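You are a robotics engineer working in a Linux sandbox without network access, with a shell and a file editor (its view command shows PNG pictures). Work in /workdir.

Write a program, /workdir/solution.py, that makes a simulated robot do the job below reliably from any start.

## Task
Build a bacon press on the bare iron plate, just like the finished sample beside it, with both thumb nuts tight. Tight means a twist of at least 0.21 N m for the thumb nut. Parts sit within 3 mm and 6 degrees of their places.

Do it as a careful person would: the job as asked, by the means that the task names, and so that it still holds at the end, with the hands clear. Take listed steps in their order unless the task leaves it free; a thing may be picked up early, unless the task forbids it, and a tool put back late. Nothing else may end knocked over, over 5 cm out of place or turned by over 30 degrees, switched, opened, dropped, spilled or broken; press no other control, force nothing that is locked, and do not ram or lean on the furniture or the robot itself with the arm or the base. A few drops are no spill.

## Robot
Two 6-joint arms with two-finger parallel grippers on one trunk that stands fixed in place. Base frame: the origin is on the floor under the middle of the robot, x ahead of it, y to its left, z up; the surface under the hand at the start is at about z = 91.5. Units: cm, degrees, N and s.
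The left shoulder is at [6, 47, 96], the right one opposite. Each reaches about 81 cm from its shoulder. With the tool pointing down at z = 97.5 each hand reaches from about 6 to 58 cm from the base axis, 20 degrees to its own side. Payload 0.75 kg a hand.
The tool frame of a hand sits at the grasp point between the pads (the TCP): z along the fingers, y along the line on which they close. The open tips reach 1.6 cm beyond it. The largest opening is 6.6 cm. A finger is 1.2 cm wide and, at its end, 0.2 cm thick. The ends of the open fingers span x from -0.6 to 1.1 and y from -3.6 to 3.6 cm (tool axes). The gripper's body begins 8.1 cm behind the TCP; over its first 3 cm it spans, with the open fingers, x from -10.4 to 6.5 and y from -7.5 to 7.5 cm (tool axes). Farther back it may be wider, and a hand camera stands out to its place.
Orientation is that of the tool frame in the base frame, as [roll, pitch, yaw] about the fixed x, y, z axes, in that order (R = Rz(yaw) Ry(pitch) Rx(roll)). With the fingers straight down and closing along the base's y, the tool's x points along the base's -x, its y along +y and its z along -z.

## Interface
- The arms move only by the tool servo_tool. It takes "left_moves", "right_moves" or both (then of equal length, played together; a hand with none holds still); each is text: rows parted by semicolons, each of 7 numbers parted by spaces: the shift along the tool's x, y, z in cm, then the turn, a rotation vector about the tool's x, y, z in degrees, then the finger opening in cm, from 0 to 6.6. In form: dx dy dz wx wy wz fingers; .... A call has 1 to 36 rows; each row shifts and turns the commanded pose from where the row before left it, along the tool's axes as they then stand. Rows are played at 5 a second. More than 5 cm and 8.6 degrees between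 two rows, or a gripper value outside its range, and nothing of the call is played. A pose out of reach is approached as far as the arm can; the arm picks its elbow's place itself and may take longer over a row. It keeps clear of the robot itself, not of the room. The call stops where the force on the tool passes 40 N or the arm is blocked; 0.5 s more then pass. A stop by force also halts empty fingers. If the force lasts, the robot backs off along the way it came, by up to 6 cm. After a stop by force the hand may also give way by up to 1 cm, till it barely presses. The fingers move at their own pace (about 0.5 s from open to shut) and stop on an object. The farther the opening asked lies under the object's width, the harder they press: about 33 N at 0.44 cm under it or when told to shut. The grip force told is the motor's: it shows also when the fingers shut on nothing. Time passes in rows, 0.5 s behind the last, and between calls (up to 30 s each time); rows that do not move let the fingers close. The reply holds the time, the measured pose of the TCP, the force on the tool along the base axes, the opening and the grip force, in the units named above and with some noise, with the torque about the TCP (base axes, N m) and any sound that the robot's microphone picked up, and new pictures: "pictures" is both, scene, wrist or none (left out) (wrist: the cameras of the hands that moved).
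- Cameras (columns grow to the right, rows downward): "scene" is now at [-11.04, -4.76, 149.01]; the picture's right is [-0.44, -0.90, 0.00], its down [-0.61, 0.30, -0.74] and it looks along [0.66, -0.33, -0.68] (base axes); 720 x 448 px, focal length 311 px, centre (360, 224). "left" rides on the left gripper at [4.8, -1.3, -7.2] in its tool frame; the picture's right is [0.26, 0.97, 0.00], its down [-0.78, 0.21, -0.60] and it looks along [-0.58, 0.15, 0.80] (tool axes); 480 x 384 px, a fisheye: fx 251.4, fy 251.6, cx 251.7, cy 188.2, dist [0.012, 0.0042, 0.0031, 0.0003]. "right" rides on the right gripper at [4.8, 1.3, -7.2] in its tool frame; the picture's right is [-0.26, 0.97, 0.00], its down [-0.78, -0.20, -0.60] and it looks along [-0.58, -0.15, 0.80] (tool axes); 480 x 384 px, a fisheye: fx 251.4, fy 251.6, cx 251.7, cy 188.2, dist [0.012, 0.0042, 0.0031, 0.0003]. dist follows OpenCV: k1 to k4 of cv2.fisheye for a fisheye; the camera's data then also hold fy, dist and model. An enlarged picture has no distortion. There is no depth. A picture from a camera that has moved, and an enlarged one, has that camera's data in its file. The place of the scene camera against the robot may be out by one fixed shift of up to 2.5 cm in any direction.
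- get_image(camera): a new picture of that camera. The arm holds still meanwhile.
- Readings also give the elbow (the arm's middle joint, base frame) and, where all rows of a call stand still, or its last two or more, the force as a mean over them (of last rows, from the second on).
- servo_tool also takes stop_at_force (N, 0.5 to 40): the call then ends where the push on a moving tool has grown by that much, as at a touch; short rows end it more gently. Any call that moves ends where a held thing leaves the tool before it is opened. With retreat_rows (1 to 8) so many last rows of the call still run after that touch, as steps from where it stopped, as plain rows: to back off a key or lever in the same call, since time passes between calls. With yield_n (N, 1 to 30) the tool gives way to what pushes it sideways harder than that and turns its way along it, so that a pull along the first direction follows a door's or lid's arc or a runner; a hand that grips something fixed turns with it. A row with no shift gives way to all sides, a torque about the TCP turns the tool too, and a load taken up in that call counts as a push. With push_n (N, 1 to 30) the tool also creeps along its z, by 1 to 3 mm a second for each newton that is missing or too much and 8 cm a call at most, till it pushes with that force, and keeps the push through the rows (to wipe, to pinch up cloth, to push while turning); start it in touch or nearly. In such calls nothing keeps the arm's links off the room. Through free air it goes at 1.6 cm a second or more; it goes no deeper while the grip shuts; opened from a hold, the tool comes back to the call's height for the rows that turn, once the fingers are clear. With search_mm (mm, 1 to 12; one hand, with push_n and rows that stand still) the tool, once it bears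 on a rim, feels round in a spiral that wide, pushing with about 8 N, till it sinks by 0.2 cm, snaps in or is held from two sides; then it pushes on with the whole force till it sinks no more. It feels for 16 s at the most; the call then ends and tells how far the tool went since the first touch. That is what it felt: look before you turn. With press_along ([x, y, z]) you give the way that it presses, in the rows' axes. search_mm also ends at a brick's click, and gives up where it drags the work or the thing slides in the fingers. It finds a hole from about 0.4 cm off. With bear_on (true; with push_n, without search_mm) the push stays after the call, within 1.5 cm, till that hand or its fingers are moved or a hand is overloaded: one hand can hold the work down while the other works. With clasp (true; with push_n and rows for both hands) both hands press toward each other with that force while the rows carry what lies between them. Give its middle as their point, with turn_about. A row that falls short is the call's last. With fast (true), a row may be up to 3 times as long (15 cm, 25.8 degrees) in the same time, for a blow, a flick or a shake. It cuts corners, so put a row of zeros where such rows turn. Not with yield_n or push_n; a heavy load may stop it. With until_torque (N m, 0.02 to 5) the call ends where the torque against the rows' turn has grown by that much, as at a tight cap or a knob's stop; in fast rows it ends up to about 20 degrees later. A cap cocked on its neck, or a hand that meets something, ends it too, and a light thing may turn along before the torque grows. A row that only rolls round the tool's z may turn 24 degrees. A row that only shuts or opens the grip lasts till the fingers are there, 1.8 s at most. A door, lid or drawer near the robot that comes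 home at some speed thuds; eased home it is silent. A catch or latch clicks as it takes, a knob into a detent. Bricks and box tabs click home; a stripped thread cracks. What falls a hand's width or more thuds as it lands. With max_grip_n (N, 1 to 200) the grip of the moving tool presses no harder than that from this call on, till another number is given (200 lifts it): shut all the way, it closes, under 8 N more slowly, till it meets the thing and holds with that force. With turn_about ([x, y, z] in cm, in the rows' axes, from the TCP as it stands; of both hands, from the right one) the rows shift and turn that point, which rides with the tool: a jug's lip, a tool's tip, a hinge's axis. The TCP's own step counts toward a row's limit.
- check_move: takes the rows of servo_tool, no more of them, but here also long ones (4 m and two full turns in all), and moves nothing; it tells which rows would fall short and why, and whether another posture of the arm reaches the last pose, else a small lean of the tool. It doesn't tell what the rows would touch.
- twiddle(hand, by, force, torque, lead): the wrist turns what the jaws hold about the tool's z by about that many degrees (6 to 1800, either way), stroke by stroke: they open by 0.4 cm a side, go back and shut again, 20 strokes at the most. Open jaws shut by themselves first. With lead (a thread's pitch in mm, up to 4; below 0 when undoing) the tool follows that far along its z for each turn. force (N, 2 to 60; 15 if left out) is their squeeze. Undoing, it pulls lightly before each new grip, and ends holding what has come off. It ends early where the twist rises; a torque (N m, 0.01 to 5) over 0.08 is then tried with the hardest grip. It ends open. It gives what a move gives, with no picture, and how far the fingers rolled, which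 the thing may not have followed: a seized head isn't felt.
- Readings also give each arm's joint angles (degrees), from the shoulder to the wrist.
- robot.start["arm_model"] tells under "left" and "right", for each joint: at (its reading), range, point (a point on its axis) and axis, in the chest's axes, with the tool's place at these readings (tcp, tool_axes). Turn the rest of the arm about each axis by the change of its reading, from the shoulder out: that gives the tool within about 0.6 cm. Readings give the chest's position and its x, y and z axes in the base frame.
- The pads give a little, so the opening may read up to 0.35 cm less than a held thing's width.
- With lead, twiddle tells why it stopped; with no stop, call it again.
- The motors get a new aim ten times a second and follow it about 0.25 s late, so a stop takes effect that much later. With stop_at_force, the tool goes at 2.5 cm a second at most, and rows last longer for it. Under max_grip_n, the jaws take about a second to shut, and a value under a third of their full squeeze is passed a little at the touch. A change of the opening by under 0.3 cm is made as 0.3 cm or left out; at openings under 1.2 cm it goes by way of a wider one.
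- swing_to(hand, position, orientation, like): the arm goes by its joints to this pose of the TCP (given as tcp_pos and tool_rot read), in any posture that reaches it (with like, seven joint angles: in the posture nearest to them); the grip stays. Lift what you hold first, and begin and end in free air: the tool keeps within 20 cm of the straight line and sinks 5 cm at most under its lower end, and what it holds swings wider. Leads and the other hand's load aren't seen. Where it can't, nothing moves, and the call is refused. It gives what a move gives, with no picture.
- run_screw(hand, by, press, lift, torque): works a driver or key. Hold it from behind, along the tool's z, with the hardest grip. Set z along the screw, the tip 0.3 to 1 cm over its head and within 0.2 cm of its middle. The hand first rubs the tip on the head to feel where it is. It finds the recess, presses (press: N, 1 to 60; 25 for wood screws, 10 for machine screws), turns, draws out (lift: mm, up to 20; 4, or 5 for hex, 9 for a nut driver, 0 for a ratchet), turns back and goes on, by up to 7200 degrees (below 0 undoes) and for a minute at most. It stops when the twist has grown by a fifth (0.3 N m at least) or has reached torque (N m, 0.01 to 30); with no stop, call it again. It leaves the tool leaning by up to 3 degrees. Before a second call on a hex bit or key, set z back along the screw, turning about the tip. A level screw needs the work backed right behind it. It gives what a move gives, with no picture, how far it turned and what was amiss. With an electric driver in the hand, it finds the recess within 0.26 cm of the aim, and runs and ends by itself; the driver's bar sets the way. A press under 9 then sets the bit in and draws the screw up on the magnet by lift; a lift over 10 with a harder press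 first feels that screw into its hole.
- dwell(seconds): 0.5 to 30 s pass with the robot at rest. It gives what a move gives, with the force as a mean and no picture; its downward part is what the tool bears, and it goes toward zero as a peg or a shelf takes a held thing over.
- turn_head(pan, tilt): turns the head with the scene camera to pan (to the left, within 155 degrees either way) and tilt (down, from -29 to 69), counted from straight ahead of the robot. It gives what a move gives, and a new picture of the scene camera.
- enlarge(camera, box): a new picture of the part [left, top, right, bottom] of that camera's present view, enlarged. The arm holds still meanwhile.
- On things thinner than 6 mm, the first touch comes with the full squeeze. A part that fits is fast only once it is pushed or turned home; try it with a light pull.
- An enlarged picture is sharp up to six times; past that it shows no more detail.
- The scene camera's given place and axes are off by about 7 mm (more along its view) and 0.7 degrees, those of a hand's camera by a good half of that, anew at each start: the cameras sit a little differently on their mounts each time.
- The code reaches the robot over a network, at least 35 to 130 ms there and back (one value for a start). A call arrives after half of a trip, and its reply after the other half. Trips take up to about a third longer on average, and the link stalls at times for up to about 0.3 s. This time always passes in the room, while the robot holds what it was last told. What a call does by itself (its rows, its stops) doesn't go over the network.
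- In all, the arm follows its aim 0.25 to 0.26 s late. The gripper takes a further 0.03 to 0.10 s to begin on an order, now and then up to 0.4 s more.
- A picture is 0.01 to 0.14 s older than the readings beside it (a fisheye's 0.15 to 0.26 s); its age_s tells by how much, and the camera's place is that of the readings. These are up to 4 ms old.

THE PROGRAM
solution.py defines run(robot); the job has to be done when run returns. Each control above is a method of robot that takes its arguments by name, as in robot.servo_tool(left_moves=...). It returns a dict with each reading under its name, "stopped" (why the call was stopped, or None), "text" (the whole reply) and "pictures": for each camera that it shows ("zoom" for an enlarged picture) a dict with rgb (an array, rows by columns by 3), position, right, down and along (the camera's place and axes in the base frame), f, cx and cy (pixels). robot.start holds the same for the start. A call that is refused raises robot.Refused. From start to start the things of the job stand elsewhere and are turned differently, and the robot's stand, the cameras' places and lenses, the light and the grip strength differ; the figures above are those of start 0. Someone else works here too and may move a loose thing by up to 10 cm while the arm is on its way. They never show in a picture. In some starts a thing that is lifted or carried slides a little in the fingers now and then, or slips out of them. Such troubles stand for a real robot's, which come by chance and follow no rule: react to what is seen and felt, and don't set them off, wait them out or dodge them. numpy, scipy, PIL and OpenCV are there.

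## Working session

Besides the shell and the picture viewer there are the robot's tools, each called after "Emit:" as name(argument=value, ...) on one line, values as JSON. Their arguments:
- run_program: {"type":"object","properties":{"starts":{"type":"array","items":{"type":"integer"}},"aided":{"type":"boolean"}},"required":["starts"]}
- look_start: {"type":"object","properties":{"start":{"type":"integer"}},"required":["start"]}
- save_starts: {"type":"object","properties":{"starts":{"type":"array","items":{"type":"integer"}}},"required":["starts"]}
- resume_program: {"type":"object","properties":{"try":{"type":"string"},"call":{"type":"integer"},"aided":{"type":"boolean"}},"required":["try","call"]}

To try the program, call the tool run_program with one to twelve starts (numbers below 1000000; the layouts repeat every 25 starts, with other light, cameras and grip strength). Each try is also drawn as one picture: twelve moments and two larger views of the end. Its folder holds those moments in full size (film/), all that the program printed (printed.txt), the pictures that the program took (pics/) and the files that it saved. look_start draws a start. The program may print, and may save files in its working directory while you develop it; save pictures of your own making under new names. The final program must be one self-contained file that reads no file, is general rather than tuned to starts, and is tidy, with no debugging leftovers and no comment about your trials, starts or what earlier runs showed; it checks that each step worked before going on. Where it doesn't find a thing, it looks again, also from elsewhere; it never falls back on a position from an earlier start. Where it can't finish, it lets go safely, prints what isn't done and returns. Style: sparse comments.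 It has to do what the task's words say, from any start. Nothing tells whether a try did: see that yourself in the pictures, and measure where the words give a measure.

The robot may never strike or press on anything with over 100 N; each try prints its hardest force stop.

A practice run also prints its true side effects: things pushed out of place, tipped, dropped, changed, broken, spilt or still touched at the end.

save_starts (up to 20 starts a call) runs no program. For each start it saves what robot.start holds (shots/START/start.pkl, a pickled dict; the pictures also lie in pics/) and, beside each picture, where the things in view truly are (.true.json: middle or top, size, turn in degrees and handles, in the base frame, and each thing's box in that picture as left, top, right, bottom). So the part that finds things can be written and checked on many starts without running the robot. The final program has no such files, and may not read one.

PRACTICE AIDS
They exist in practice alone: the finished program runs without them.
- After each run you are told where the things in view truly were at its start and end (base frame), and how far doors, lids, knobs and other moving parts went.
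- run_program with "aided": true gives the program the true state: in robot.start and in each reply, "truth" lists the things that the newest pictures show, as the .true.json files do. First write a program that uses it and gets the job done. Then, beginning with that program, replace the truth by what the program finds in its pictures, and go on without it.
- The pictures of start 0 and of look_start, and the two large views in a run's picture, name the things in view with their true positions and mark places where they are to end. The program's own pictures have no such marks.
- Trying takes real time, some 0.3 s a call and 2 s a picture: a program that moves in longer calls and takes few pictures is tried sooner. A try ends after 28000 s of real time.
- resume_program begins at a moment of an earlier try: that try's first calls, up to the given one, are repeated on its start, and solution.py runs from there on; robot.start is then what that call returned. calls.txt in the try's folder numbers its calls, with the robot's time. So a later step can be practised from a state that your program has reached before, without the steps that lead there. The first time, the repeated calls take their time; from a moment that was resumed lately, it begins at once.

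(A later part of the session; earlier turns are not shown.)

```bash
cd /workdir; cat src/f_watch.py src/g_plan.py
```

```text
# ---------------------------------------------------------------- keeping track of things

# The stack as on the sample, from below: part, place along the plate, height of its underside.
STEPS = [('weight', 0, 1.2), ('spacer', -STUD_X, 2.4), ('spacer', STUD_X, 2.4), ('shield', 0, 5.1),
         ('ferrule', -STUD_X, 6.1), ('ferrule', STUD_X, 6.1), ('grip', 0, 7.7),
         ('nut', -STUD_X, 9.7), ('nut', STUD_X, 9.7)]


def doubt(T, across, along, turn):
    """The covariance that remains for a pose T in a camera, however well its edges fit."""
    ray = T[:3, :3].T @ T[:3, 3] / np.linalg.norm(T[:3, 3])
    floor = np.diag([across ** 2] * 3 + [(turn * DEG) ** 2] * 3)
    floor[:3, :3] += along ** 2 * np.outer(ray, ray)
    return floor


class Watcher:
    """Knows where things are, from the head camera and the hand cameras."""

    def __init__(self, robot):
        self.robot, self.belief = robot, Belief()
        self.arms = self.right, self.left = [Arm(robot, side, self.belief) for side in ('right', 'left')]
        self.things = [Thing(self.belief, kind) for kind in ['plate', 'sample'] + [row[0] for row in STEPS]]
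        self.plate, self.sample, self.mounted = *self.things[:2], []
        self.tips = {x: Thing(self.belief, 'tip') for x in (-STUD_X, STUD_X)}
        for x, tip in self.tips.items():
            tip.put(pose((x, 0, STUD_TOP - tip.shape.height)), np.zeros(6), self.plate)
        picture = robot.turn_head(pan=-10, tilt=45)['pictures']['scene']
        self.head, self.told_head, self.overview = View(picture), camera_pose(picture), None
        self.belief.reset('scene', self.told_head, [1.6] * 3 + [0.7 * DEG] * 3)

    def standing(self, *apart):
        return [thing for thing in self.things if thing.known and thing.carrier not in self.arms and thing not in apart]

    def loose(self):
        return self.standing(self.plate, self.sample, *self.mounted)

    def stack_height(self):
        return max([SLAB] + [row[2] + SHAPES[row[0]].height for row in STEPS[:len(self.mounted)]])

    def survey(self):
        """Looks over the whole work area with the head camera."""
        X = apply(inv(self.told_head), lattice((*WORK_LOW + 2, TABLE), (*WORK_HIGH - 2, TABLE + 2), 200))
        low, high = (X[:, :2] / X[:, 2:]).min(0), (X[:, :2] / X[:, 2:]).max(0)
        half, tiles = 0.4 * self.head.size / self.head.size[0], []
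        for middle in lattice((low + half) / half, (high - half) / half, 1.85) * half:
            U = np.clip(self.head.centre + self.head.f * middle, self.head.f * half, self.head.size - self.head.f * half)
            box = [int(v) for v in np.r_[U - self.head.f * half, U + self.head.f * half]]
            tiles.append(self.robot.enlarge(camera='scene', box=box)['pictures']['zoom'])
        self.overview = Overview(stitched(tiles, 900, low, high), lambda values=None: (values or self.belief.value)['scene'])
        self.search(self.overview, [thing for thing in self.things if thing.carrier is None])

    def scan(self, arm, thing):
        """Searches a hand camera's whole view for a thing."""
        tile, eye = arm.picture((90, 50, 410, 306)), arm.camera()[:3, 3]
        corners = View(tile).rays([(0, 0), tile['rgb'].shape[1::-1]])[:, :2]
        view = Overview(stitched([tile], 15 * (eye[2] - TABLE), *corners), arm.camera)
        view.unclaimed &= ~view.cover(self.finger_solids(arm), 5)
        for other in self.standing():
            view.claim(other.shape, other.locate())
        self.search(view, [thing])

    def search(self, view, things):
        """Finds things again where they were, or else anywhere in the view."""
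        shapes, missing = {**SHAPES, 'plate': plate(self.stack_height())}, list(things)

        def accept(thing, found):
            thing.kind = found.kind
            thing.put(found.place, on_top(10, 30))
            self.belief.update(lambda values: inv(view.camera(values)) @ thing.locate(values), found,
                               doubt(found.T, 0.15, 1.0, 1.0))
            view.claim(shapes[thing.kind], thing.locate())
            missing.remove(thing)

        for thing in sorted((t for t in things if t.known), key=lambda t: t.xy[0]):
            found = view.fit(thing.kind, shapes[thing.kind], thing.locate(), on_top(0.4, 2))
            if found.merit > 0.38:
                accept(thing, found)
        for thing in [t for t in missing if not t.shape.small]:
            found = max((view.find_long(kind, shapes[kind]) for kind in thing.kinds), key=lambda fit: fit.merit)
            if thing.known and found.place[:3, 0] @ thing.locate()[:3, 0] < 0:
                found = view.fit(found.kind, shapes[found.kind], found.place @ HALF_TURN, on_top(0.4, 2))
            if found.merit > 0.38:
                accept(thing, found)
        for _ in range(2):
            kinds = sorted({kind for thing in missing if thing.shape.small for kind in thing.kinds})
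            for found in view.find_small(kinds) if kinds else []:
                alike = [thing for thing in missing if found.kind in thing.kinds]
                if alike:
                    accept(min(alike, key=lambda t: np.linalg.norm(t.xy - found.place[:2, 3]) if t.known else 0), found)

    def lose(self, thing):
        thing.known, thing.doubtful, thing.carrier = False, True, None
        self.mounted = [part for part in self.mounted if part is not thing]

    def finger_solids(self, arm):
        return [apply(inv(self.belief.value[arm.mount]), finger_solid(sign, arm.width)) for sign in (-1, 1)]

    def screen(self, arm, view, thing):
        """A test for which points of a thing the hand or other things hide from the hand camera."""
        camera, others = arm.camera(), self.standing(thing, thing.carrier)
        solids = self.finger_solids(arm)
        if arm.held not in (None, thing):
            solids.append(apply(inv(camera) @ arm.held.locate(), arm.held.shape.blocks[0].solid))
        mask = view.cover(solids, int(view.f / 70))

        def hidden(X, pixels):
            shares = np.maximum(1 - np.arange(0.5, 14, 0.5) / np.linalg.norm(X, axis=1, keepdims=True), 0)
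            rays = apply(camera, X[:, None] * shares[..., None])
            return np.any([mask[pixels]] + [other.distance(rays).min(1) < 0.1 for other in others], axis=0)
        return hidden

    def expect(self, arm, thing):
        def model(values):
            return inv(arm.camera(values)) @ thing.locate(values)
        T, J = self.belief.predict(model)
        return model, T, 1.5 ** 2 * J @ self.belief.P @ J.T

    def sight(self, arm, view, thing, least=0.4):
        """Fits a thing in a hand camera's view, and takes that in if the fit is good."""
        model, T, cov = self.expect(arm, thing)
        distance = np.linalg.norm(T[:3, 3])
        floor = doubt(T, 0.003 * distance, 0.04 * distance / min(thing.shape.length, 6), 2.0 if thing.shape.small else 0.3)
        found = Sighting(view, thing.shape, T, cov + floor, self.screen(arm, view, thing))
        good = found.score > least - 0.07 * (thing.kind != thing.name) and found.seen > 0.17
        if good:
            self.belief.update(model, found, floor)
        return good

    def picture_of(self, arm, thing):
        """The hand camera's view, enlarged round the thing if that is small."""
        if not thing.shape.small:
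            return View(arm.picture())
        _, T, cov = self.expect(arm, thing)
        U = arm.lens.pixels(apply(T, thing.shape.blocks[0].solid))
        margin = 8 + 2.5 * arm.lens.f * np.sqrt(np.trace(cov[:3, :3])) / np.linalg.norm(T[:3, 3])
        half = np.clip(np.ptp(U, axis=0).max() / 2 + margin, 90 if thing.name == 'nut' else 50, 130)
        middle = np.clip(U.mean(0), half, arm.lens.size - half)
        return View(arm.picture(np.r_[middle - half, middle + half]))

    def look(self, arm, thing):
        """Takes a picture of a thing and tells whether it is where it should be."""
        return self.sight(arm, self.picture_of(arm, thing), thing)

    def identify(self, arm, part):
        """Sees which way up a part lies, and tells whether it is there at all."""
        view, camera, fits = self.picture_of(arm, part), arm.camera(), []
        hidden = self.screen(arm, view, part)
        for kind in part.kinds:
            for yaw in bearings(kind) if part.shape.small else [yaw_of(part.locate())]:
                T = inv(camera) @ flat(part.xy, yaw)
                cov = np.diag(on_top(0.8, 0 if SHAPES[kind].round else 12) ** 2) + doubt(T, 0.1, 0.3, 1.0)
                fits.append((kind, Sighting(view, SHAPES[kind], T, cov, hidden)))
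        part.kind, found = max(fits, key=lambda fit: fit[1].score * min(1.0, fit[1].seen / 0.5))
        W = camera @ found.T
        part.put(flat(W[:2, 3], yaw_of(W)), on_top(0.5, 4))
        return self.sight(arm, view, part)

    def in_sight(self, arm, thing):
        T = inv(arm.camera()) @ thing.locate()
        return contour(arm.lens, thing.shape, T, self.screen(arm, arm.lens, thing))[3] > 0.6

    def viewpoints(self, arm, T, studs):
        """Poses beside T, one for each of the studs, from which the hand camera would tell most about their tips."""
        q, views, chosen = arm.q, [], []
        for shift in lattice((-3, -9, 0), (6, 9, 0), 3):
            P = shifted(T, about_z(heading(T[:3, 0])) @ shift)
            if arm.reaches(P, 10, arm.laden):
                arm.q = arm.joints_for(P)
                seen_as = inv(arm.camera()) @ self.plate.locate()
                U, N, J, seen = contour(arm.lens, self.plate.shape, seen_as, self.screen(arm, arm.lens, self.plate))
                A = np.einsum('ni,nij->nj', N, J)
                views.append((0.005 * np.linalg.norm(shift) + 3 * max(0, 0.23 - seen), P, 240 * A.T @ A / max(len(U), 60)))
        arm.q = q
        tips = np.vstack([np.c_[np.eye(3), -np.cross(np.eye(3), [x, 0, STUD_TOP])][:2] for x in studs])
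        known = np.diag(np.array([0.5, 0.5, 0.3, 0.5 * DEG, 0.5 * DEG, 1 * DEG]) ** -2)
        while views and len(chosen) < len(studs):
            best = np.argmin([cost + np.sqrt(np.trace(tips @ np.linalg.inv(known + H) @ tips.T)) for cost, _, H in views])
            _, P, H = views.pop(best)
            chosen, known = chosen + [P], known + H
        return chosen or [T]

    def look_around(self, arm):
        """Learns the arm's errors from all that its camera shows. Returns how many things that was."""
        view, eye = View(arm.picture()), arm.camera()[:3, 3]
        near = [thing for thing in self.standing() if np.linalg.norm(thing.xy - eye[:2]) < 42]
        count = 0
        for thing in sorted(near, key=lambda t: (t.shape.small, np.linalg.norm(t.xy - eye[:2]))):
            middle = arm.lens.pixels(apply(inv(arm.camera()), thing.locate()[:3, 3]))
            usable = thing.kind != 'sample' and not thing.doubtful and (count or not thing.shape.small)
            if usable and view.inside(middle, 35):
                count += self.sight(arm, view, thing, 0.5)
        return count

    def look_at_fingers(self, arm):
        def model(values):
            return inv(values[arm.mount])
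        T, J = self.belief.predict(model)
        found = Sighting(View(arm.picture()), finger_edges(arm.width), T, 1.5 ** 2 * J @ self.belief.P @ J.T)
        if found.score > 0.55:
            self.belief.update(model, found, doubt(T, 0.05, 0.12, 0.6))
        return found.score > 0.55


# ---------------------------------------------------------------- planning

# Height of the finger tips over a part's underside, and how far up the pads its middle lies.
HOLDS = {'weight': (0.25, 0.45), 'shield': (0.2, 0.4), 'grip': (0.45, 0.6), 'spacer': (1.2, 0.8),
         'ferrule': (0.4, 0.6), 'nut': (0.5, 0.5), 'plate': (1.2, 0.8),
         'lying spacer': (0.25, 0.5), 'lying ferrule': (0.3, 0.5), 'lying nut': (0.5, 0.55),
         'upturned nut': (0.2, 0.4), 'lying grip': (1.2, 0.6)}
# Turning a toppled part over: what it becomes, the hand's lean as it takes it, and its lean and tilt as it lets go.
RIGHTING = {'lying spacer': ('spacer', 50, -36, 0), 'lying ferrule': ('ferrule', 42, -28, 0),
            'lying nut': ('nut', 45, -30, 0), 'upturned nut': ('lying nut', 50, -38, 0), 'lying grip': ('grip', 0, 0, 44)}
LEANS = np.array([0, 15, -15, 30, 45]) * DEG
TILTS = {'weight': [5], 'shield': [6], 'grip': [15, 27]}
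HOVER, CRUISE = STUD_TOP + 1.3, 17.0
STATION = 33.0, 47.5  # distances from the shoulder at which a stud can be worked on from straight above

Grasp = namedtuple('Grasp', 'cost arm yaw lean tilt')


def cheapest(options):
    return min((option for option in options if option), key=lambda option: option[0], default=None)


def holding(kind, W, yaw, lean, tilt=0.0):
    """The tool's pose when it holds a part that stands at W."""
    tip, depth = HOLDS[kind]
    R, pad = facing(yaw, lean, tilt), 0.1 if kind == 'nut' and not lean else 0.35
    rise = tip + depth * np.cos(lean) + 0.55 * abs(np.sin(lean)) + 0.45 * SHAPES[kind].width * abs(np.sin(tilt))
    return pose(W[:3, 3] + UP * rise - R @ [pad, 0, FINGER_TIP - depth], R)


def backed(T, kind):
    return T @ pose((0, 0, -9 if kind == 'plate' else -SHAPES[kind].height - 2.2))


def opening_for(kind):
    return 4.0 if kind == 'plate' else min(6.6, SHAPES[kind].width + 1.6)


def line(A, B, count):
    return [A @ step(between(A, B) * t) for t in np.linspace(0, 1, count)]


class Planner(Watcher):
    """Chooses grasps, free places and the plate's way, by reach and by clearance."""

    def room(self, poses, opening, load=None, apart=()):
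        """The least gap between things and the hand, or a load given as points in the tool frame."""
        fingers = [finger(s, opening, z) for s in (-1, 1) for z in np.linspace(FINGER_TIP, -6, 8)]
        cloud = np.vstack([GRIPPER_BODY] + fingers + ([] if load is None else [load]))
        X = np.array([apply(T, cloud) for T in poses])
        bulk = np.broadcast_to(0.6 * (np.arange(len(cloud)) < len(GRIPPER_BODY)), X.shape[:2])
        low = X[..., 2] < TABLE + 15
        gaps = [thing.distance(X[low]) - bulk[low] for thing in self.standing(*apart)]
        return min(np.min(gaps, initial=3.0), X[bulk > 0][:, 2].min() - TABLE - 0.6)

    def descent(self, arm, T, laden=False):
        return [arm.locate(q=q) for q in arm.pace(arm.joints_for(arm.raised(T, CRUISE, laden)), arm.joints_for(T), 2.0)]

    def room_to_leave(self, arm, thing, W, yaw, lean, tilt):
        """The clearance for holding a thing at W and coming or going with it; negative if that cannot be done."""
        T = holding(thing.kind, W, yaw, lean, tilt)
        back, laden = backed(T, thing.kind), thing.kind == 'weight'
        if not (arm.reaches(T, 5, laden) and arm.reaches(back, 5)):
            return -1.0
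        apart = () if thing is self.plate else (thing,)
        gap = self.room(line(T, back, 5) + self.descent(arm, back), opening_for(thing.kind), apart=apart)
        if gap > 0 and apart:
            load = apply(inv(T) @ flat(W[:2, 3], yaw), thing.shape.foot)
            gap = min(gap, self.room(self.descent(arm, T, laden), thing.shape.width, load, apart))
        return gap

    def haul(self, arm, weight, W, T):
        """(clearance, pose) for dragging the weight, held at T, to where the arm is strong enough to raise it."""
        inward, ways = arm.joints_for(T)[0] + np.pi, []
        lengthwise = wrap(yaw_of(W) - inward, np.pi)
        for turn in np.clip(lengthwise, -1, 1) * np.array([0, 0.5, 1]):
            ends = (shifted(T, np.r_[d * unit(inward + turn), 0]) for d in np.arange(0, 20, 0.25))
            end = next((end for end in ends if arm.leverage(end) < LEVERAGE), None)
            if end is not None and arm.reaches(end):
                load = apply(inv(T) @ W, weight.shape.foot)
                ways.append((self.room(line(T, end, 6) + self.descent(arm, end, True), weight.shape.width, load, [weight]), end))
        return max(ways, key=lambda way: min(way[0], 1.5), default=(-1.0, T))

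    def room_to_take(self, arm, thing, W, *angles):
        gap = self.room_to_leave(arm, thing, W, *angles)
        if gap > 0 and thing.kind == 'weight':
            gap = min(gap, self.haul(arm, thing, W, holding('weight', W, *angles))[0])
        return gap

    def room_to_right(self, arm, part, W, yaw, lean, tilt):
        """The end that points away from the hand is turned down; of a nut, that has to be the collar."""
        wrong = part.kind == 'lying nut' and np.cos(yaw - yaw_of(W)) < 0
        return -1.0 if wrong else self.room_to_take(arm, part, W, yaw, lean, tilt)

    def grasp(self, arm, thing, W, lean, tilt=0.0, clearance=None):
        """The grasp at this lean with much clearance and little roll, or None."""
        outward, options = arm.outward(W[:2, 3]), []
        turns = np.arange(-150, 151, 15) * DEG
        if not thing.shape.round and thing is not self.plate:
            turns = wrap(yaw_of(W) - outward + np.array([0, np.pi]))
        for turn in sorted(turns, key=abs):
            angles = outward + turn, lean, -tilt if turn > 0 else tilt
            gap = (clearance or self.room_to_take)(arm, thing, W, *angles)
            if gap > 0.25:
                cost = 2 * max(0, 1.5 - gap) + 0.3 * abs(turn) + 5 * abs(lean) + 3 * bool(tilt) + 6 * abs(tilt)
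                if thing.kind == 'weight':
                    cost += (0.05 if clearance else 0.17) * max(0, arm.leverage(holding('weight', W, *angles)) - LEVERAGE)
                options.append(Grasp(cost, arm, *angles))
            if gap > 1.5:
                break
        return cheapest(options)

    def righting_grasp(self, arm, part, W):
        return self.grasp(arm, part, W, RIGHTING[part.kind][1] * DEG, clearance=self.room_to_right)

    def on_stud(self, x, height):
        return self.plate.locate() @ pose((x, 0, height))

    def room_to_mount(self, arm, part, W, yaw, lean, tilt):
        heights = np.linspace(max(W[2, 3], TABLE + 3.4), TABLE + HOVER, 5)
        poses = [holding(part.kind, flat(W[:2, 3], z=z), yaw, lean, tilt) for z in heights]
        reached = all(arm.reaches(T, 1, part.kind == 'weight') for T in poses)
        return self.room(poses, opening_for(part.kind), apart=[part] + self.mounted) if reached else -1.0

    def plan_mount(self, part, x, seat):
        """(cost, part, grasp, grasp on the stud) if the right arm can take the part and mount it in one go."""
        plans = []
        for lean in LEANS[:1 if part.kind == 'nut' else 3]:
            take = self.grasp(self.right, part, part.locate(), lean)
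            leave = take and self.grasp(self.right, part, self.on_stud(x, seat), lean, clearance=self.room_to_mount)
            plans.append(leave and (take.cost + leave.cost, part, take, leave))
        return cheapest(plans)

    def spots(self, part, lane):
        """Free places on the table as (cost, pose); the cheap ones are in easy reach of the right arm."""
        grid, spots = lattice(WORK_LOW, WORK_HIGH - [9, 0], 2.0), []
        far = self.right.radius(grid)
        away = np.linalg.norm(grid - part.xy, axis=1)
        cost = 0.5 * np.maximum(far - 49, 0) + np.maximum(36 - far, 0) + 0.08 * away
        cost += 0.2 * np.clip(grid[:, 1] + 32, 0, 20)
        origins = np.c_[grid, np.full(len(grid), TABLE)][:, None]
        for yaw in [0] if part.shape.round else np.arange(0, 180, 22.5) * DEG:
            X = origins + part.shape.foot @ about_z(yaw).T
            gaps = [thing.distance(X) - 1.5 * (thing.shape.width > 9) for thing in self.standing(part)]
            gaps += [self.plate.shape.blocks[0].distance(apply(inv(P), X)) - 2 for P in lane]
            gap = np.min(gaps, axis=(0, 2))
            free = (gap > 1.8) & (away > 3) & self.overview.on_table(X - [2, 0, 0]).all(1)
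            free &= self.overview.at(self.overview.bare, X).mean(1) > 0.8
            spots += [(cost[i] + 1.5 * max(0, 4.5 - gap[i]), flat(grid[i], yaw)) for i in np.nonzero(free)[0]]
        return sorted(spots, key=lambda spot: spot[0])

    def later_cost(self, part, W):
        """What it will cost the right arm to fetch the part from W."""
        if part.kind in RIGHTING:
            grasps = [self.righting_grasp(self.right, part, T) for T in (W, W @ HALF_TURN)]
            return max(grasp.cost if grasp else 20.0 for grasp in grasps)
        for k, lean in enumerate(LEANS):
            grasp = self.grasp(self.right, part, W, lean)
            if grasp:
                return grasp.cost + 3 * (k > (0 if part.kind == 'nut' else 2))
        return 20.0

    def plan_spot(self, arm, part, spots, lean, tilt=0.0):
        """(cost, pose, grasp) of the best of the spots at which the arm can leave the part, or None."""
        best, tries = None, 200 if part.kind in RIGHTING else 25
        for cost, W in spots:
            if best and (cost + 5 * abs(lean) + 1 > best[0] or tries < 0):
                break
            leave = arm.radius(W[:2, 3]) < 58 + 22 * abs(lean) and self.grasp(arm, part, W, lean, tilt, self.room_to_leave)
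            if leave:
                best, tries = cheapest([best, (cost + leave.cost + self.later_cost(part, W), W, leave)]), tries - 1
        return best

    def takes(self, part):
        """The ways in which either hand can take a part from where it is."""
        for arm in self.arms:
            for lean in LEANS:
                grasps = (self.grasp(arm, part, part.locate(), lean, tilt * DEG) for tilt in [0] + TILTS.get(part.kind, []))
                yield from islice(filter(None, grasps), 1)

    def shut_in(self, P):
        """The loose parts that no hand could take with the plate at P."""
        values = self.belief.value
        present, values[self.plate] = values[self.plate], P
        parts = [part for part in self.loose() if not any(self.takes(part))]
        values[self.plate] = present
        return parts

    def plan_relay(self, part, lane):
        """(cost, grasp, spot, grasp there) for moving a part to a better place, or None."""
        spots, plans = self.spots(part, lane), []
        for take in self.takes(part):
            best = cheapest(plans)
            if spots and not (best and best[0] < take.cost + spots[0][0] + 5 * abs(take.lean) + 1):
                leave = self.plan_spot(take.arm, part, spots, take.lean)
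                plans.append(leave and (take.cost + leave[0], take, *leave[1:]))
        return cheapest(plans)

    def plan_righting(self, part, lane):
        """The same for turning a toppled part over on the way."""
        takes = [take for arm in self.arms for take in [self.righting_grasp(arm, part, part.locate())] if take]
        toppled_kind, (part.kind, _, lean, tilt) = part.kind, RIGHTING[part.kind]
        spots = self.spots(part, lane)
        leaves = [self.plan_spot(take.arm, part, spots, lean * DEG, tilt * DEG) for take in takes]
        part.kind = toppled_kind
        return cheapest(leave and (take.cost + leave[0], take, *leave[1:]) for take, leave in zip(takes, leaves))

    def off_station(self, P):
        """By how much the studs of the plate at P lie outside the station; negative inside."""
        far = self.right.radius(apply(P, [[-STUD_X, 0, 0], [STUD_X, 0, 0]]))
        return max(STATION[0] - far.min(), far.max() - STATION[1])

    def sweep(self, x, shift):
        """Poses that the plate may take when it is pulled by a stud, keeping its bearing or trailing behind."""
        P, stud, poses = self.plate.locate(), self.on_stud(x, 0)[:3, 3], []
        slant = wrap(heading(P[:3, 3] - stud) - heading(-shift))
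        for t in np.linspace(0, 1, int(np.linalg.norm(shift) / 3) + 2)[1:]:
            turn = 2 * np.arctan(np.tan(slant / 2) * np.exp(-t * np.linalg.norm(shift) / 12)) - slant
            poses += [pose(stud + t * shift, about_z(a)) @ pose(-stud) @ P for a in (0, turn)]
        return poses

    def lanes(self, studs):
        """Ways to pull the plate into the station, as (stud, shift, swept poses, parts in the way), the best first."""
        others, slab, lanes = self.standing(self.plate, *self.mounted), self.plate.shape.blocks[0], []
        feet = np.vstack([apply(thing.locate(), thing.shape.foot) for thing in others])
        owners = np.repeat(np.arange(len(others)), [len(thing.shape.foot) for thing in others])
        grid = lattice(WORK_LOW, WORK_HIGH, 1.5)
        for goal in grid[np.abs(self.right.radius(grid) - np.mean(STATION)) < 6]:
            for x in studs:
                shift = np.r_[goal - self.on_stud(x, 0)[:2, 3], 0]
                poses = self.sweep(x, shift)
                rim = np.array([apply(P, self.plate.shape.foot) - [1.5, 0, 0] for P in poses[-2:]])
                off = max(0, *(self.off_station(P) + 1 for P in poses[-2:]))
                if off > 4 or np.linalg.norm(shift) < 1.5 or not self.overview.on_table(rim).all():
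                    continue
                gaps = np.array([slab.distance(apply(inv(P), feet)) for P in poses])
                before = slab.distance(apply(inv(self.plate.locate()), feet))
                close = (gaps.min(0) < np.minimum(2.0, before - 0.3)) | (gaps[-2:].min(0) < np.minimum(3.0, before - 0.3))
                blocking = [others[i] for i in np.unique(owners[close])]
                if all(thing.kind != 'sample' for thing in blocking):
                    cost = np.linalg.norm(shift) + 7 * len(blocking) + 20 * off + 0.5 * max(0, poses[-1][1, 3] + 24)
                    lanes.append((cost, x, shift, poses, blocking))
        return [lane[1:] for lane in sorted(lanes, key=lambda lane: lane[0])]

    def plan_pull(self, W, grasps, shift):
        """(cost, grasp, shift) for as much of the shift as one hold on the stud at W allows, or None."""
        shifts, plans = np.linspace(0, min(1, 18 / np.linalg.norm(shift)), 6)[1:, None] * shift, []
        for grasp in grasps:
            T = holding('plate', W, grasp.yaw, grasp.lean)
            done = np.cumprod([grasp.arm.reaches(P, 3) and grasp.arm.reaches(backed(P, 'plate'))
                               and self.room([P], 4.0, apart=[self.plate] + self.mounted) > 0.8
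                               for P in (shifted(T, d) for d in shifts)]).sum()
            plans.append(done > 1 and (grasp.cost + 2 * (grasp.arm is self.left) - 2 * done, grasp, shifts[done - 1]))
        return cheapest(plans)
```

```bash
cd /workdir; cat harness.py stub.py dev.py ed.py t22.py
```

```text
# development wrapper: logs, overlays, truth comparisons, checkpoints
import dev, pickle, time, os, traceback, copy
from dev import *
class S: n=0; clock=0; truth={}; out=None; last=None; depth=0; t0=time.time(); B=None; pics=True; dir='.'
def say(*a):
    print('%4d %5.1f'%(S.n,S.clock),' '*S.depth+' '.join(str(x) for x in a),file=S.out,flush=True)
def enc(r):
    r=dict(r); r['pictures']={c:{**p,'rgb':cv2.imencode('.png',p['rgb'])[1]} for c,p in r.get('pictures',{}).items()}; return r
def dec(r):
    r=dict(r); r['pictures']={c:{**p,'rgb':cv2.imdecode(p['rgb'],1)} for c,p in r.get('pictures',{}).items()}; return r
def load(d):
    f=open(d+'/log.pk','rb'); L=[]
    while True:
        try: L.append(pickle.load(f))
        except EOFError: return L
def note(r):
    S.clock=r.get('clock',S.clock); S.last=r
    if r.get('truth'): S.truth=r['truth']
class Log:
    def __init__(s,robot):
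        s.r=robot; s.start=robot.start; s.Refused=robot.Refused; s.f=open('log.pk','wb'); pickle.dump((S.n,'start',{},enc(robot.start)),s.f); note(robot.start)
    def __getattr__(s,n):
        def f(**k):
            r=getattr(s.r,n)(**k); S.n+=1; pickle.dump((S.n,n,k,enc(r)),s.f); s.f.flush(); note(r)
            if r.get('stopped'): say('STOPPED',r['stopped'])
            for key in r:
                if 'sound' in key or 'heard' in key: say('SOUND',key,r[key])
            return r
        return f
class Replay:
    class Refused(Exception): pass
    def __init__(s,d):
        s.L={x[0]:x for x in load(d)}; s.start=dec(s.L[min(s.L)][3])
    def __getattr__(s,n):
        def f(**k):
            S.n+=1
            if S.n not in s.L or s.L[S.n][1]!=n: raise SystemExit('replay diverged at %d: %s'%(S.n,n))
            r=dec(s.L[S.n][3]); note(r); return r
        return f
def err(thing):
    T=thing.locate(); c=[t for t in S.truth if thing.name in t['name']]
    if not c: return ''
    t=min(c,key=lambda t:np.linalg.norm(np.array(t['centre'][:2])-T[:2,3]))
    m=apply(T,[0,0,t['size'][2]/2])
    return 'true %s err %s%s tilt %s/%.1f'%(np.array(t['centre']),m-t['centre'],'' if thing.shape.round else ' yaw %.1f'%(wrap(yaw_of(T)-t['yaw']*DEG,np.pi)/DEG),t['tilt'],np.arccos(min(1,T[2,2]))/DEG)
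def short(x):
    if isinstance(x,Arm): return x.side
    if isinstance(x,Thing): return x.kind+(str(x.xy.round(1)) if x.known else '?')
    if isinstance(x,np.ndarray) and x.shape==(4,4): return 'T%s'%x[:3,3].round(2)
    if isinstance(x,(list,tuple)): return '('+','.join(short(y) for y in x[:7])+')'
    if isinstance(x,(float,np.floating)): return '%.2f'%x
    if callable(x): return 'f'
    return str(x)
def trace(cls,name,ret=False):
    f=getattr(cls,name)
    def g(self,*a,**k):
        if not ret: say(name,*[short(x) for x in a])
        S.depth+=1; t=time.process_time()
        try: r=f(self,*a,**k)
        finally: S.depth-=1
        if ret: say(name,short(a[0]) if a else '','->',short(r),'%.1fs'%(time.process_time()-t))
        return r
    setattr(cls,name,g)
for n in 'calibrate take put_down fetch_plate thread mount run_down let_go recover scout pull lower examine find_on_stud'.split():
    if hasattr(Builder,n): trace(Builder,n)
for n in 'plan_mount plan_relay plan_righting hop inspect tighten'.split(): trace(Builder,n,True)
_init=Sighting.__init__
def init(self,*a,**k): _init(self,*a,**k); S.sighting=self
Sighting.__init__=init
_sight=Watcher.sight
def sight(self,arm,view,thing,*a,**k):
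    _,T,cov=self.expect(arm,thing); r=_sight(self,arm,view,thing,*a,**k); s=S.sighting; d=between(T,s.T); _,T2,_=self.expect(arm,thing); e=between(T,T2)
    if s.score>0 or not a: say('see',thing.kind,'OK' if r else 'FAIL','%.2f %.2f'%(s.score,s.seen),'sd',np.sqrt(np.diag(cov)[:3]),'d',e[:3],(e[3:]/DEG).round(1),err(thing))
    if S.pics and s.score>0: cv2.imwrite(S.dir+'/s%04d_%s.jpg'%(S.n,thing.kind),draw(view,[s])[...,::-1])
    return r
Watcher.sight=sight
_fing=Watcher.look_at_fingers
def fing(self,arm):
    r=_fing(self,arm); d=between(arm.told_mount,self.belief.value[arm.mount]); say('fingers %.2f'%S.sighting.score,arm.told_mount[:3,:3]@d[:3],d[3:]/DEG); return r
Watcher.look_at_fingers=fing
_search=Watcher.search
def search(self,view,things,*a,**k):
    t=time.process_time(); r=_search(self,view,things,*a,**k)
    say('survey %.1fs real %d'%(time.process_time()-t,time.time()-S.t0),' '.join(short(t) for t in things))
    say('  offsets',*[self.belief.value[a.offsets]/DEG for a in self.arms],'scene',between(self.told_head,self.belief.value['scene'])[:3],'plate',err(self.plate) if self.plate.known else '')
    im=np.clip(view.rgb,0,255).astype(np.uint8); im[~view.unclaimed]=im[~view.unclaimed]*[.7,1,.7]
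    if S.pics: cv2.imwrite(S.dir+'/o%04d.jpg'%S.n,im[...,::-1])
    return r
Watcher.search=search
_follow=Arm.follow
def follow(self,path,*a,**k):
    try: return _follow(self,path,*a,**k)
    finally:
        T=self.locate(); say('go',self.side[0],len(path),T[:3,3],'miss',(T-self.locate(q=path[-1]))[:3,3],((self.q-path[-1])/DEG).round(1),'F',np.array(S.last.get(self.side+'_force',0)).round(0),'w',self.width)
Arm.follow=follow
_grip=Arm.grip
def grip(self,o,*a,**k):
    p=self.locate()[:3,3]; r=_grip(self,o,*a,**k); say('grip',o,'w',self.width,S.last.get(self.side+'_grasp_force'),'moved',self.locate()[:3,3]-p); return r
Arm.grip=grip
_print=print
dev.print=lambda *a: (say('PRINT',*a),S.said.append(1),len(S.said)>6 and 'Setback' in a[0] or _print(str(a[0]).replace('the right arm stopped','r').replace('(right hand)','')[:90]))
S.said=[]
def checkpoint(B):
    keep=B.robot,B.overview
    B.robot=B.right.robot=B.left.robot=B.overview=None
    pickle.dump((S.n,B),open(S.dir+'/ck%04d.pk'%S.n,'wb'))
    B.robot,B.overview=keep; B.right.robot=B.left.robot=B.robot
def restore(f,robot):
    S.n,B=pickle.load(open(f,'rb')); B.robot=B.right.robot=B.left.robot=robot
    if not hasattr(B,'sought'):
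        B.sought,B.setbacks,B.troubled,B.sample=[],0,False,B.things[1]
        for t in B.things+list(B.tips.values()): t.name=t.kind; t.doubtful=not t.known; t.__dict__.pop('shape',None)
    B.troubled=False; B.__dict__.setdefault('relaid',[])
    return B
_survey=Watcher.survey
def survey(self): checkpoint(self); return _survey(self)
Watcher.survey=survey
def main(robot,ck=None,body=None):
    S.out=open('dev.txt','w')
    if ck: S.n=int(ck[-7:-3])
    robot=Log(robot); B=restore(ck,robot) if ck else Builder(robot)
    try:
        if body: body(B)
        else:
            try: B.work()
            except Hopeless as e: dev.print('Giving up: %s'%e)
            B.finish()
    except Exception:
        say(traceback.format_exc()); print(traceback.format_exc()[-160:])
    say('end real %d'%(time.time()-S.t0))
def offline(d,ck=None,body=None):
    S.out=sys.stdout; S.dir='/workdir/pics/off'; os.makedirs(S.dir,exist_ok=True); robot=Replay(d)
    B=restore(d+'/ck%04d.pk'%ck,robot) if ck else Builder(robot); S.B=B
    body(B) if body else B.work()
_roll=Arm.roll
def roll(self,*a,**k):
    r=_roll(self,*a,**k); say('roll %.1f order %.1f twist %.2f'%(self.q[5]/DEG,self.order[5]/DEG,self.twist),self.locate()[:3,3],'w',self.width,[(t['centre'],t['yaw'],t['tilt']) for t in S.truth if ('nut' in t['name'] or 'plate' in t['name']) and t['centre'][2]>96]); return r
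Arm.roll=roll

_identify=Watcher.identify
def identify(self,arm,part):
    S.fits=[]; _i=Sighting.__init__
    def i2(s,view,shape,*a,**k): _i(s,view,shape,*a,**k); S.fits.append((next(k for k in SHAPES if SHAPES[k] is shape),s,view))
    Sighting.__init__=i2
    try: return _identify(self,arm,part)
    finally:
        Sighting.__init__=_i; best={}
        for k,s,v in S.fits[:-1]:
            if k not in best or s.score>best[k].score: best[k]=s
        say('IDENT',part.kind,{k:'%.2f/%.2f'%(s.score,s.seen) for k,s in best.items()},err(part))
Watcher.identify=identify
_held=Handler.see_held
def held(self,arm,pushed=False):
    z=arm.held.locate()[2,3]-TABLE; r=_held(self,arm,pushed)
    if pushed: say('FELT',arm.held.kind,'%.2f seen %.2f'%(z,self.level(arm.held)))
    return r
Handler.see_held=held
import sys; sys.path.insert(0,'/workdir')
from harness import *
def run(robot): main(robot)
import pickle,glob,sys,time
def build():
    return ''.join(open(f).read() for f in sorted(glob.glob('/workdir/src/*.py')))
for _f in sorted(glob.glob('/workdir/src/*.py')): exec(compile(open(_f).read(),_f,'exec'))
np.set_printoptions(precision=2,suppress=True,linewidth=220)
def draw(view,sightings,scale=1):
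    im=cv2.resize(np.clip(view.rgb,0,255).astype(np.uint8),None,fx=scale,fy=scale,interpolation=cv2.INTER_CUBIC)
    for s in sightings:
        if hasattr(s,'points'):
            for u,w in zip(*s.points): cv2.circle(im,tuple(np.round((u+.5)*scale*8-4).astype(int)),7,(0,255,0) if w>0.25 else (255,0,0),-1,cv2.LINE_AA,3)
    return im
def sheet(ims,cols,name='/workdir/pics/m.png'):
    h=max(i.shape[0] for i in ims); w=max(i.shape[1] for i in ims)
    ims=[cv2.copyMakeBorder(i,0,h-i.shape[0],0,w-i.shape[1],0) for i in ims]
    while len(ims)%cols: ims.append(np.zeros((h,w,3),np.uint8))
    cv2.imwrite(name,np.vstack([np.hstack(ims[i:i+cols]) for i in range(0,len(ims),cols)])[...,::-1])
def sub(f,a,b):
    f='/workdir/src/'+f; s=open(f).read(); assert s.count(a)==1,(f,a,s.count(a)); open(f,'w').write(s.replace(a,b))
def cut(f,a,b,new):
    f='/workdir/src/'+f; s=open(f).read(); i=s.index(a); j=s.index(b,i+1) if b else len(s); open(f,'w').write(s[:i]+new+s[j:])
import sys,re,numpy as np
for d in sys.argv[1:]:
    print('==',d); out=[]; ref=None; last=None
    for l in open(d+'/dev.txt'):
        if 'run_down' in l or 'take nut' in l: ref=None
        if 'run_down' in l and out: print(' '.join(out)); out=[]
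        if ' grip 0.0' in l and ref is not None: out.append('|')
        m=re.search(r'roll (\S+) order (\S+) twist (\S+) \[(.*?)\] w (\S+) (.*)',l)
        if m:
            t=eval(m[6]); p=np.array(m[4].split(),float); nuts=[x for x in t if x[0][2]>101]
            if not nuts or float(m[5])>4: continue
            n=min(nuts,key=lambda x:np.linalg.norm(np.array(x[0][:2])-p[:2])); a=t[0][1]-n[1]
            if ref is None and abs(float(m[3]))>0.11: ref=a; p0=p
            if ref is not None:
                dq=float(m[1])-last[0] if last and out and out[-1]!='|' else 0
                out.append('%+.0f:%d=%.2f'%(dq,(a-ref+180)%360-180,float(m[3]))+('(w%s)'%m[5] if float(m[5])<2.6 else ''))
            last=(float(m[1]),)
    print(' '.join(out))
```

```bash
cd /workdir; ls runs | tail -32 | tr '\n' ' '; python t22.py runs/021_start39 runs/021_start37 runs/021_start43 | cut -c1-1500
```

```text
018_start29 018_start30 018_start32 018_start35 018_start36 019_start29 019_start30 019_start32 019_start35 020_start37 020_start38 020_start39 020_start40 020_start41 020_start42 020_start43 020_start44 020_start45 020_start46 020_start47 020_start48 021_start38 021_start39 021_start40 021_start43 021_start44 021_start45 021_start46 021_start48 022_start38 023_start38 024_start38 == runs/021_start39
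+0:0=-0.18 +1:0=0.24 +6:6=0.24 +6:10=0.28 +6:15=0.36 +3:17=0.39
+0:0=-0.19 +1:1=0.24 +6:7=0.19 +6:11=0.24 +6:15=0.28 | +0:11=-0.22 +1:12=0.27 +6:15=0.29 +6:19=0.33 +4:19=0.09 | +0:25=-0.31(w2.23) +0:25=0.14(w2.08) +7:25=-0.02(w1.88) +6:25=-0.08(w1.69) | |
+0:0=-0.16 +0:0=0.31 +3:0=0.33 +3:1=0.30 +6:1=0.23 +7:1=0.10 | +0:-5=-0.30 +0:-6=0.19 +6:-5=0.26 +6:-4=0.38 +3:-3=0.33 +3:-2=0.37 +4:-2=0.11 | +0:-2=-0.21(w1.83) +0:-2=0.36(w1.83) +4:-1=-0.12(w1.65) +6:-1=0.03(w1.4) |
== runs/021_start37Traceback (most recent call last):
  File "/workdir/t22.py", line 4, in <module>
    for l in open(d+'/dev.txt'):
             ~~~~^^^^^^^^^^^^^^
FileNotFoundError: [Errno 2] No such file or directory: 'runs/021_start37/dev.txt'
```

```bash
cd /workdir; grep -n "run_down" runs/021_start39/dev.txt | head -20; awk '/run_down/{c++} c==1' runs/021_start39/dev.txt | cut -c1-170 | head -70
```

```text
957: 755 941.0  run_down nut[ 44.5 -30.7] 9.70
1032: 825 1066.0  run_down nut[ 44.4 -21.3] 9.70
1104: 894 1194.2 run_down nut[ 43.4 -21.6] 9.70
 755 941.0  run_down nut[ 44.5 -30.7] 9.70
 756 946.3   roll 169.6 order 170.0 twist 0.02 [ 44.33 -30.77 103.98] w 2.75 [([43.0, -25.9, 96.9], -90.0, 0), ([43.1, -25.8, 100.1], -91.0, 0), ([43.0, -30.6, 102.4], 58
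 758 948.3   grip 4.4 w 4.44 0.1 moved [-0.01  0.01  0.01]
 759 951.9   roll -169.6 order -170.0 twist 0.02 [ 44.32 -30.67 104.05] w 4.44 [([43.0, -25.9, 96.9], -90.0, 0), ([43.1, -25.8, 100.1], -91.0, 0), ([43.0, -30.6, 102.4], 
 760 953.2   go r 2 [ 44.3  -30.69 103.22] miss [-0.02 -0.02 -0.18] [-0.   0.   0.3 -0.  -0.3 -0.4] F [13.  6.  5.] w 4.44
 761 954.2   go r 1 [ 44.25 -30.71 103.24] miss [-0.07 -0.04 -0.16] [-0.  -0.   0.4  0.  -0.2 -0.1] F [-4. -2. -6.] w 4.44
 762 955.2   go r 1 [ 44.25 -30.69 103.4 ] miss [-0.07 -0.02 -0.  ] [ 0.   0.  -0.   0.   0.2 -0. ] F [-7. -4. -8.] w 4.44
 763 956.7   grip 0.0 w 2.68 27.5 moved [-0.01 -0.01  0.02]
 764 963.0   roll 169.2 order 170.0 twist 0.03 [ 44.22 -30.84 103.37] w 2.68 [([43.0, -25.9, 96.9], -91.0, 0), ([43.1, -25.8, 100.1], -91.0, 0), ([42.9, -30.6, 102.3], 79
 765 964.8   grip 4.4 w 4.39 0.1 moved [-0.01 -0.01 -0.  ]
 766 968.5   roll -169.4 order -170.0 twist -0.01 [ 44.27 -30.6  103.57] w 4.39 [([43.0, -25.9, 96.9], -91.0, 0), ([43.1, -25.8, 100.1], -91.0, 0), ([42.9, -30.6, 102.3],
 767 969.5   go r 1 [ 44.27 -30.6  103.42] miss [ 0.   -0.    0.02] [-0.   0.  -0.   0.1  0.  -0.6] F [ 2.  1. -1.] w 4.39
 768 971.0   grip 0.0 w 2.73 27.3 moved [ 0.03 -0.1   0.01]
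 769 976.0   roll 168.8 order 170.0 twist 0.05 [ 44.26 -30.75 103.35] w 2.71 [([43.0, -25.9, 96.9], -91.0, 0), ([43.0, -25.8, 100.1], -91.0, 0), ([42.9, -30.6, 102.2], 10
 770 977.0   grip 4.4 w 4.41 0.1 moved [-0.02  0.06  0.03]
 771 980.8   roll -170.0 order -170.0 twist -0.01 [ 44.22 -30.67 103.4 ] w 4.41 [([43.0, -25.9, 96.9], -91.0, 0), ([43.0, -25.8, 100.1], -91.0, 0), ([42.9, -30.6, 102.2],
 772 981.8   grip 0.0 w 2.75 26.9 moved [ 0.01 -0.05  0.  ]
 773 987.2   roll 168.9 order 170.0 twist 0.05 [ 44.16 -30.75 103.3 ] w 2.75 [([42.9, -25.9, 96.9], -91.0, 0), ([43.0, -25.8, 100.1], -92.0, 0), ([42.8, -30.6, 102.1], 12
 774 988.0   grip 4.4 w 4.46 0.2 moved [0.03 0.01 0.  ]
 775 991.6   roll -169.9 order -170.0 twist 0.03 [ 44.17 -30.74 103.37] w 4.46 [([42.9, -25.9, 96.9], -91.0, 0), ([43.0, -25.8, 100.1], -92.0, 0), ([42.8, -30.6, 102.1], 
 776 992.6   grip 0.0 w 2.71 26.9 moved [ 0.   -0.    0.01]
 777 998.1   roll 168.9 order 170.0 twist 0.06 [ 44.15 -30.77 103.32] w 2.71 [([42.9, -25.9, 96.9], -91.0, 0), ([43.0, -25.8, 100.1], -92.0, 0), ([42.8, -30.6, 102.0], 14
 778 999.1   grip 4.4 w 4.41 0.2 moved [0.03 0.01 0.  ]
 779 1002.7   roll -169.8 order -170.0 twist 0.02 [ 44.15 -30.74 103.38] w 4.41 [([42.9, -25.9, 96.9], -91.0, 0), ([43.0, -25.8, 100.1], -92.0, 0), ([42.8, -30.6, 102.0],
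 780 1003.7   grip 0.0 w 2.7 26.4 moved [-0.    0.    0.01]
 781 1009.1   roll 168.7 order 170.0 twist 0.06 [ 44.14 -30.77 103.32] w 2.68 [([42.9, -25.9, 96.9], -92.0, 0), ([42.9, -25.9, 100.1], -92.0, 0), ([42.7, -30.6, 101.9], 1
 782 1010.2   grip 4.4 w 4.38 0.1 moved [0.03 0.02 0.  ]
 783 1013.8   roll -170.3 order -170.0 twist -0.02 [ 44.17 -30.71 103.37] w 4.38 [([42.9, -25.9, 96.9], -92.0, 0), ([42.9, -25.9, 100.1], -92.0, 0), ([42.7, -30.6, 101.9]
 784 1014.8   grip 0.0 w 2.75 27.2 moved [ 0.01 -0.03  0.  ]
 785 1020.6   STOPPED stopped in row 22 (right hand): the torque grew by the amount asked; the commanded pose is now the measured one
 785 1020.6   roll 148.3 order 148.3 twist -0.18 [ 44.17 -30.74 103.33] w 2.67 [([42.9, -25.9, 96.9], -92.0, 0), ([42.9, -25.9, 100.1], -92.0, 0), ([42.7, -30.6, 101.8], 
 786 1021.4    roll 149.3 order 151.3 twist 0.24 [ 44.17 -30.74 103.33] w 2.68 [([42.9, -25.9, 96.9], -92.0, 0), ([42.9, -25.9, 100.1], -92.0, 0), ([42.7, -30.6, 101.8], 
 787 1022.6    roll 155.3 order 157.3 twist 0.24 [ 44.17 -30.74 103.33] w 2.67 [([42.9, -25.9, 96.9], -92.0, 0), ([42.9, -25.9, 100.1], -92.0, 0), ([42.7, -30.6, 101.8], 
 788 1023.8    roll 161.0 order 163.3 twist 0.28 [ 44.17 -30.74 103.33] w 2.67 [([42.9, -25.9, 96.9], -92.0, 0), ([42.9, -25.9, 100.1], -92.0, 0), ([42.7, -30.6, 101.8], 
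 789 1025.0    roll 166.9 order 169.3 twist 0.36 [ 44.16 -30.74 103.33] w 2.67 [([42.9, -25.9, 96.9], -92.0, 0), ([42.9, -25.9, 100.1], -92.0, 0), ([42.7, -30.6, 101.8], 
 790 1025.9    roll 169.7 order 172.3 twist 0.39 [ 44.16 -30.74 103.33] w 2.68 [([42.9, -25.9, 96.9], -92.0, 0), ([42.9, -25.9, 100.1], -92.0, 0), ([42.7, -30.6, 101.8], 
 790 1025.9   tighten 0.05 -> (0.19,0.19,0.23,0.31,0.34) 0.0s
 792 1027.9   grip 4.4 w 4.38 0.0 moved [-0.    0.01  0.01]
 793 1029.1    go r 2 [ 44.19 -30.7  106.22] miss [ 0.03  0.02 -0.11] [ 0.   0.1  0.1 -0.  -0.2 -0.7] F [-13.  -6.  -9.] w 4.38
 794 1029.1    see nut OK 0.54 1.00 sd [0.34 0.39 0.6 ] d [0.16 0.28 0.22] [ 0.1 -0.  -0.8] true [ 42.7 -30.6 101.8] err [1.5  0.08 0.36] tilt 0/0.1
 795 1030.5    go r 1 [ 44.2  -30.66 106.63] miss [ 0.15 -0.2  -0.07] [-0.2  0.   0.1 -0.2 -0.3 -0.3] F [-13.  -5.  -9.] w 4.38
 795 1030.5   inspect nut[ 44.2 -30.5] -> 9.91 0.3s
 796 1036.4 go r 25 [ 30.1  -47.44 118.96] miss [ 0.09 -0.44 -0.04] [-1.5  0.2 -0.1  0.7 -0.  -1.9] F [ 7. -1.  7.] w 4.38
 800 1036.4 survey 0.4s real 2093 plate[ 44.5 -26. ] sample[58.7 12.8] nut[ 34.6 -15.3]
 800 1036.4   offsets [ 0.41  0.53 -0.42 -1.13 -3.87  1.4 ] [ 0.4   0.19 -1.14  0.13 -1.34  1.24] scene [0.28 2.45 1.43] plate true [ 42.9 -25.9  96.9] err [ 1.59 -0.14  
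 800 1036.4 plan_mount nut[ 34.6 -15.3] -> (0.08,nut[ 34.6 -15.3],(0.08,right,1.10,0.00,-0.00),(0.00,right,0.59,0.00,0.00)) 0.0s
 800 1036.4 take nut[ 34.6 -15.3] (0.08,right,1.10,0.00,-0.00)
 801 1042.2  go r 18 [ 34.08 -15.11  97.37] miss [-0.59  0.1   0.07] [ 1.  -0.6  0.8 -0.8 -0.2 -0.2] F [3. 2. 6.] w 4.38
 802 1042.2  see nut OK 0.56 1.00 sd [0.38 0.32 0.21] d [ 0.26 -0.08  0.09] [ 0.1 -0.1 -0.1] true [ 33.5 -15.4  92.2] err [1.28 0.04 0.05] tilt 0/0.0
 803 1043.5  go r 1 [ 34.32 -15.18  97.43] miss [-0.5   0.09  0.13] [ 0.9 -0.4  0.3 -0.7  0.3  0.5] F [-8. -8. -3.] w 4.38
 804 1043.5  see nut OK 0.56 1.00 sd [0.08 0.08 0.16] d [ 0.05 -0.03  0.04] [ 0. -0. -0.] true [ 33.5 -15.4  92.2] err [1.3  0.02 0.05] tilt 0/0.0
 805 1045.1  go r 2 [ 34.71 -15.36  94.55] miss [-0.13 -0.07  0.05] [ 0.2 -0.2  0.1 -0.4  0.2  0.3] F [1. 2. 6.] w 4.38
 806 1045.1  see nut OK 0.61 1.00 sd [0.07 0.07 0.15] d [-0.03  0.01 -0.03] [-0.  0.  0.] true [ 33.5 -15.4  92.2] err [1.29 0.03 0.05] tilt 0/0.0
 807 1046.8  go r 3 [ 34.82 -15.27  93.64] miss [-0.    0.02  0.03] [ 0.2  0.  -0.1 -0.4  0.1  0.3] F [2. 3. 6.] w 4.38
 808 1048.3  grip 0.0 w 2.73 26.7 moved [-0.01 -0.   -0.04]
 809 1050.0  go r 4 [ 34.78 -15.26  96.91] miss [-0.03  0.01  0.31] [-0.1 -0.3 -0.2  0.3  0.2 -0. ] F [-2. -1. -8.] w 2.73
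 810 1050.0  see nut OK 0.71 0.72 sd [0.15 0.15 0.34] d [-0.08  0.03 -0.08] [-0.1  0.1  0.1] true [ 33.4 -15.4  95.6] err [ 1.41  0.1  -0.11] tilt 0/0.3
 810 1050.0 mount nut[ 34.8 -15.3] 4.75 9.70 (0.00,right,0.59,0.00,0.00)
 810 1050.0  thread nut[ 34.8 -15.3] 4.75 0.59
 811 1053.7   go r 12 [ 46.58 -23.83 106.02] miss [ 0.12 -0.11  0.15] [-0.1 -0.1 -0.2 -0.1 -0.1  0.2] F [19. 12.  8.] w 2.73
 812 1053.7   see nut OK 0.70 0.71 sd [0.12 0.09 0.34] d [-0.02  0.02  0.01] [0.3 0.1 0. ] true [ 45.1 -23.9 104.7] err [ 1.41  0.03 -0.09] tilt 0/0.3
 813 1053.7   see plate OK 0.92 0.20 sd [0.33 0.39 0.17] d [ 0.15  0.21 -0.05] [ 0.1 -0.1  0.3] true [ 42.9 -25.9  96.9] err [ 1.43 -0.07  0.05] yaw 0.2 tilt 0/0.0
 814 1053.7   see tip OK 0.62 1.00 sd [0.1  0.11 0.14] d [-0.11  0.05 -0.08] [ 0. -0.  0.] 
 815 1056.1   go r 3 [ 44.34 -20.86 105.9 ] miss [-0.21  0.38  0.04] [ 0.5 -0.1  0.   0.1 -0.2  0.2] F [19. 11.  7.] w 2.73
 816 1056.1   see plate OK 0.94 0.27 sd [0.08 0.08 0.13] d [ 0.06 -0.03 -0.04] [-0.  -0.   0.1] true [ 42.9 -25.9  96.9] err [ 1.34 -0.14  0.05] yaw 0.3 tilt 0/0.0
 817 1057.6    go r 2 [ 44.66 -21.27 105.55] miss [ 0.12 -0.05  0.19] [-0.1  0.  -0.4  0.   0.1 -0.5] F [16. 11.  8.] w 2.73
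 818 1058.8    go r 2 [ 44.44 -21.07 104.8 ] miss [-0.11  0.15 -0.16] [ 0.3 -0.1  0.5 -0.1 -0.4 -0.1] F [18. 12.  6.] w 2.73
 819 1059.9    go r 1 [ 44.59 -21.3  104.97] miss [ 0.05 -0.08  0.01] [-0.  -0.   0.  -0.2 -0.1 -0. ] F [-2. -1. -9.] w 2.73
 820 1060.9    go r 1 [ 44.56 -21.12 105.29] miss [0.03 0.09 0.33] [ 0.1 -0.  -0.6  0.   0.3  0. ] F [-4. -3. -9.] w 2.73
 821 1061.9    go r 1 [ 44.58 -21.18 105.22] miss [0.05 0.03 0.26] [-0.  -0.1 -0.4  0.   0.2  0.1] F [15. 11.  7.] w 2.73
```

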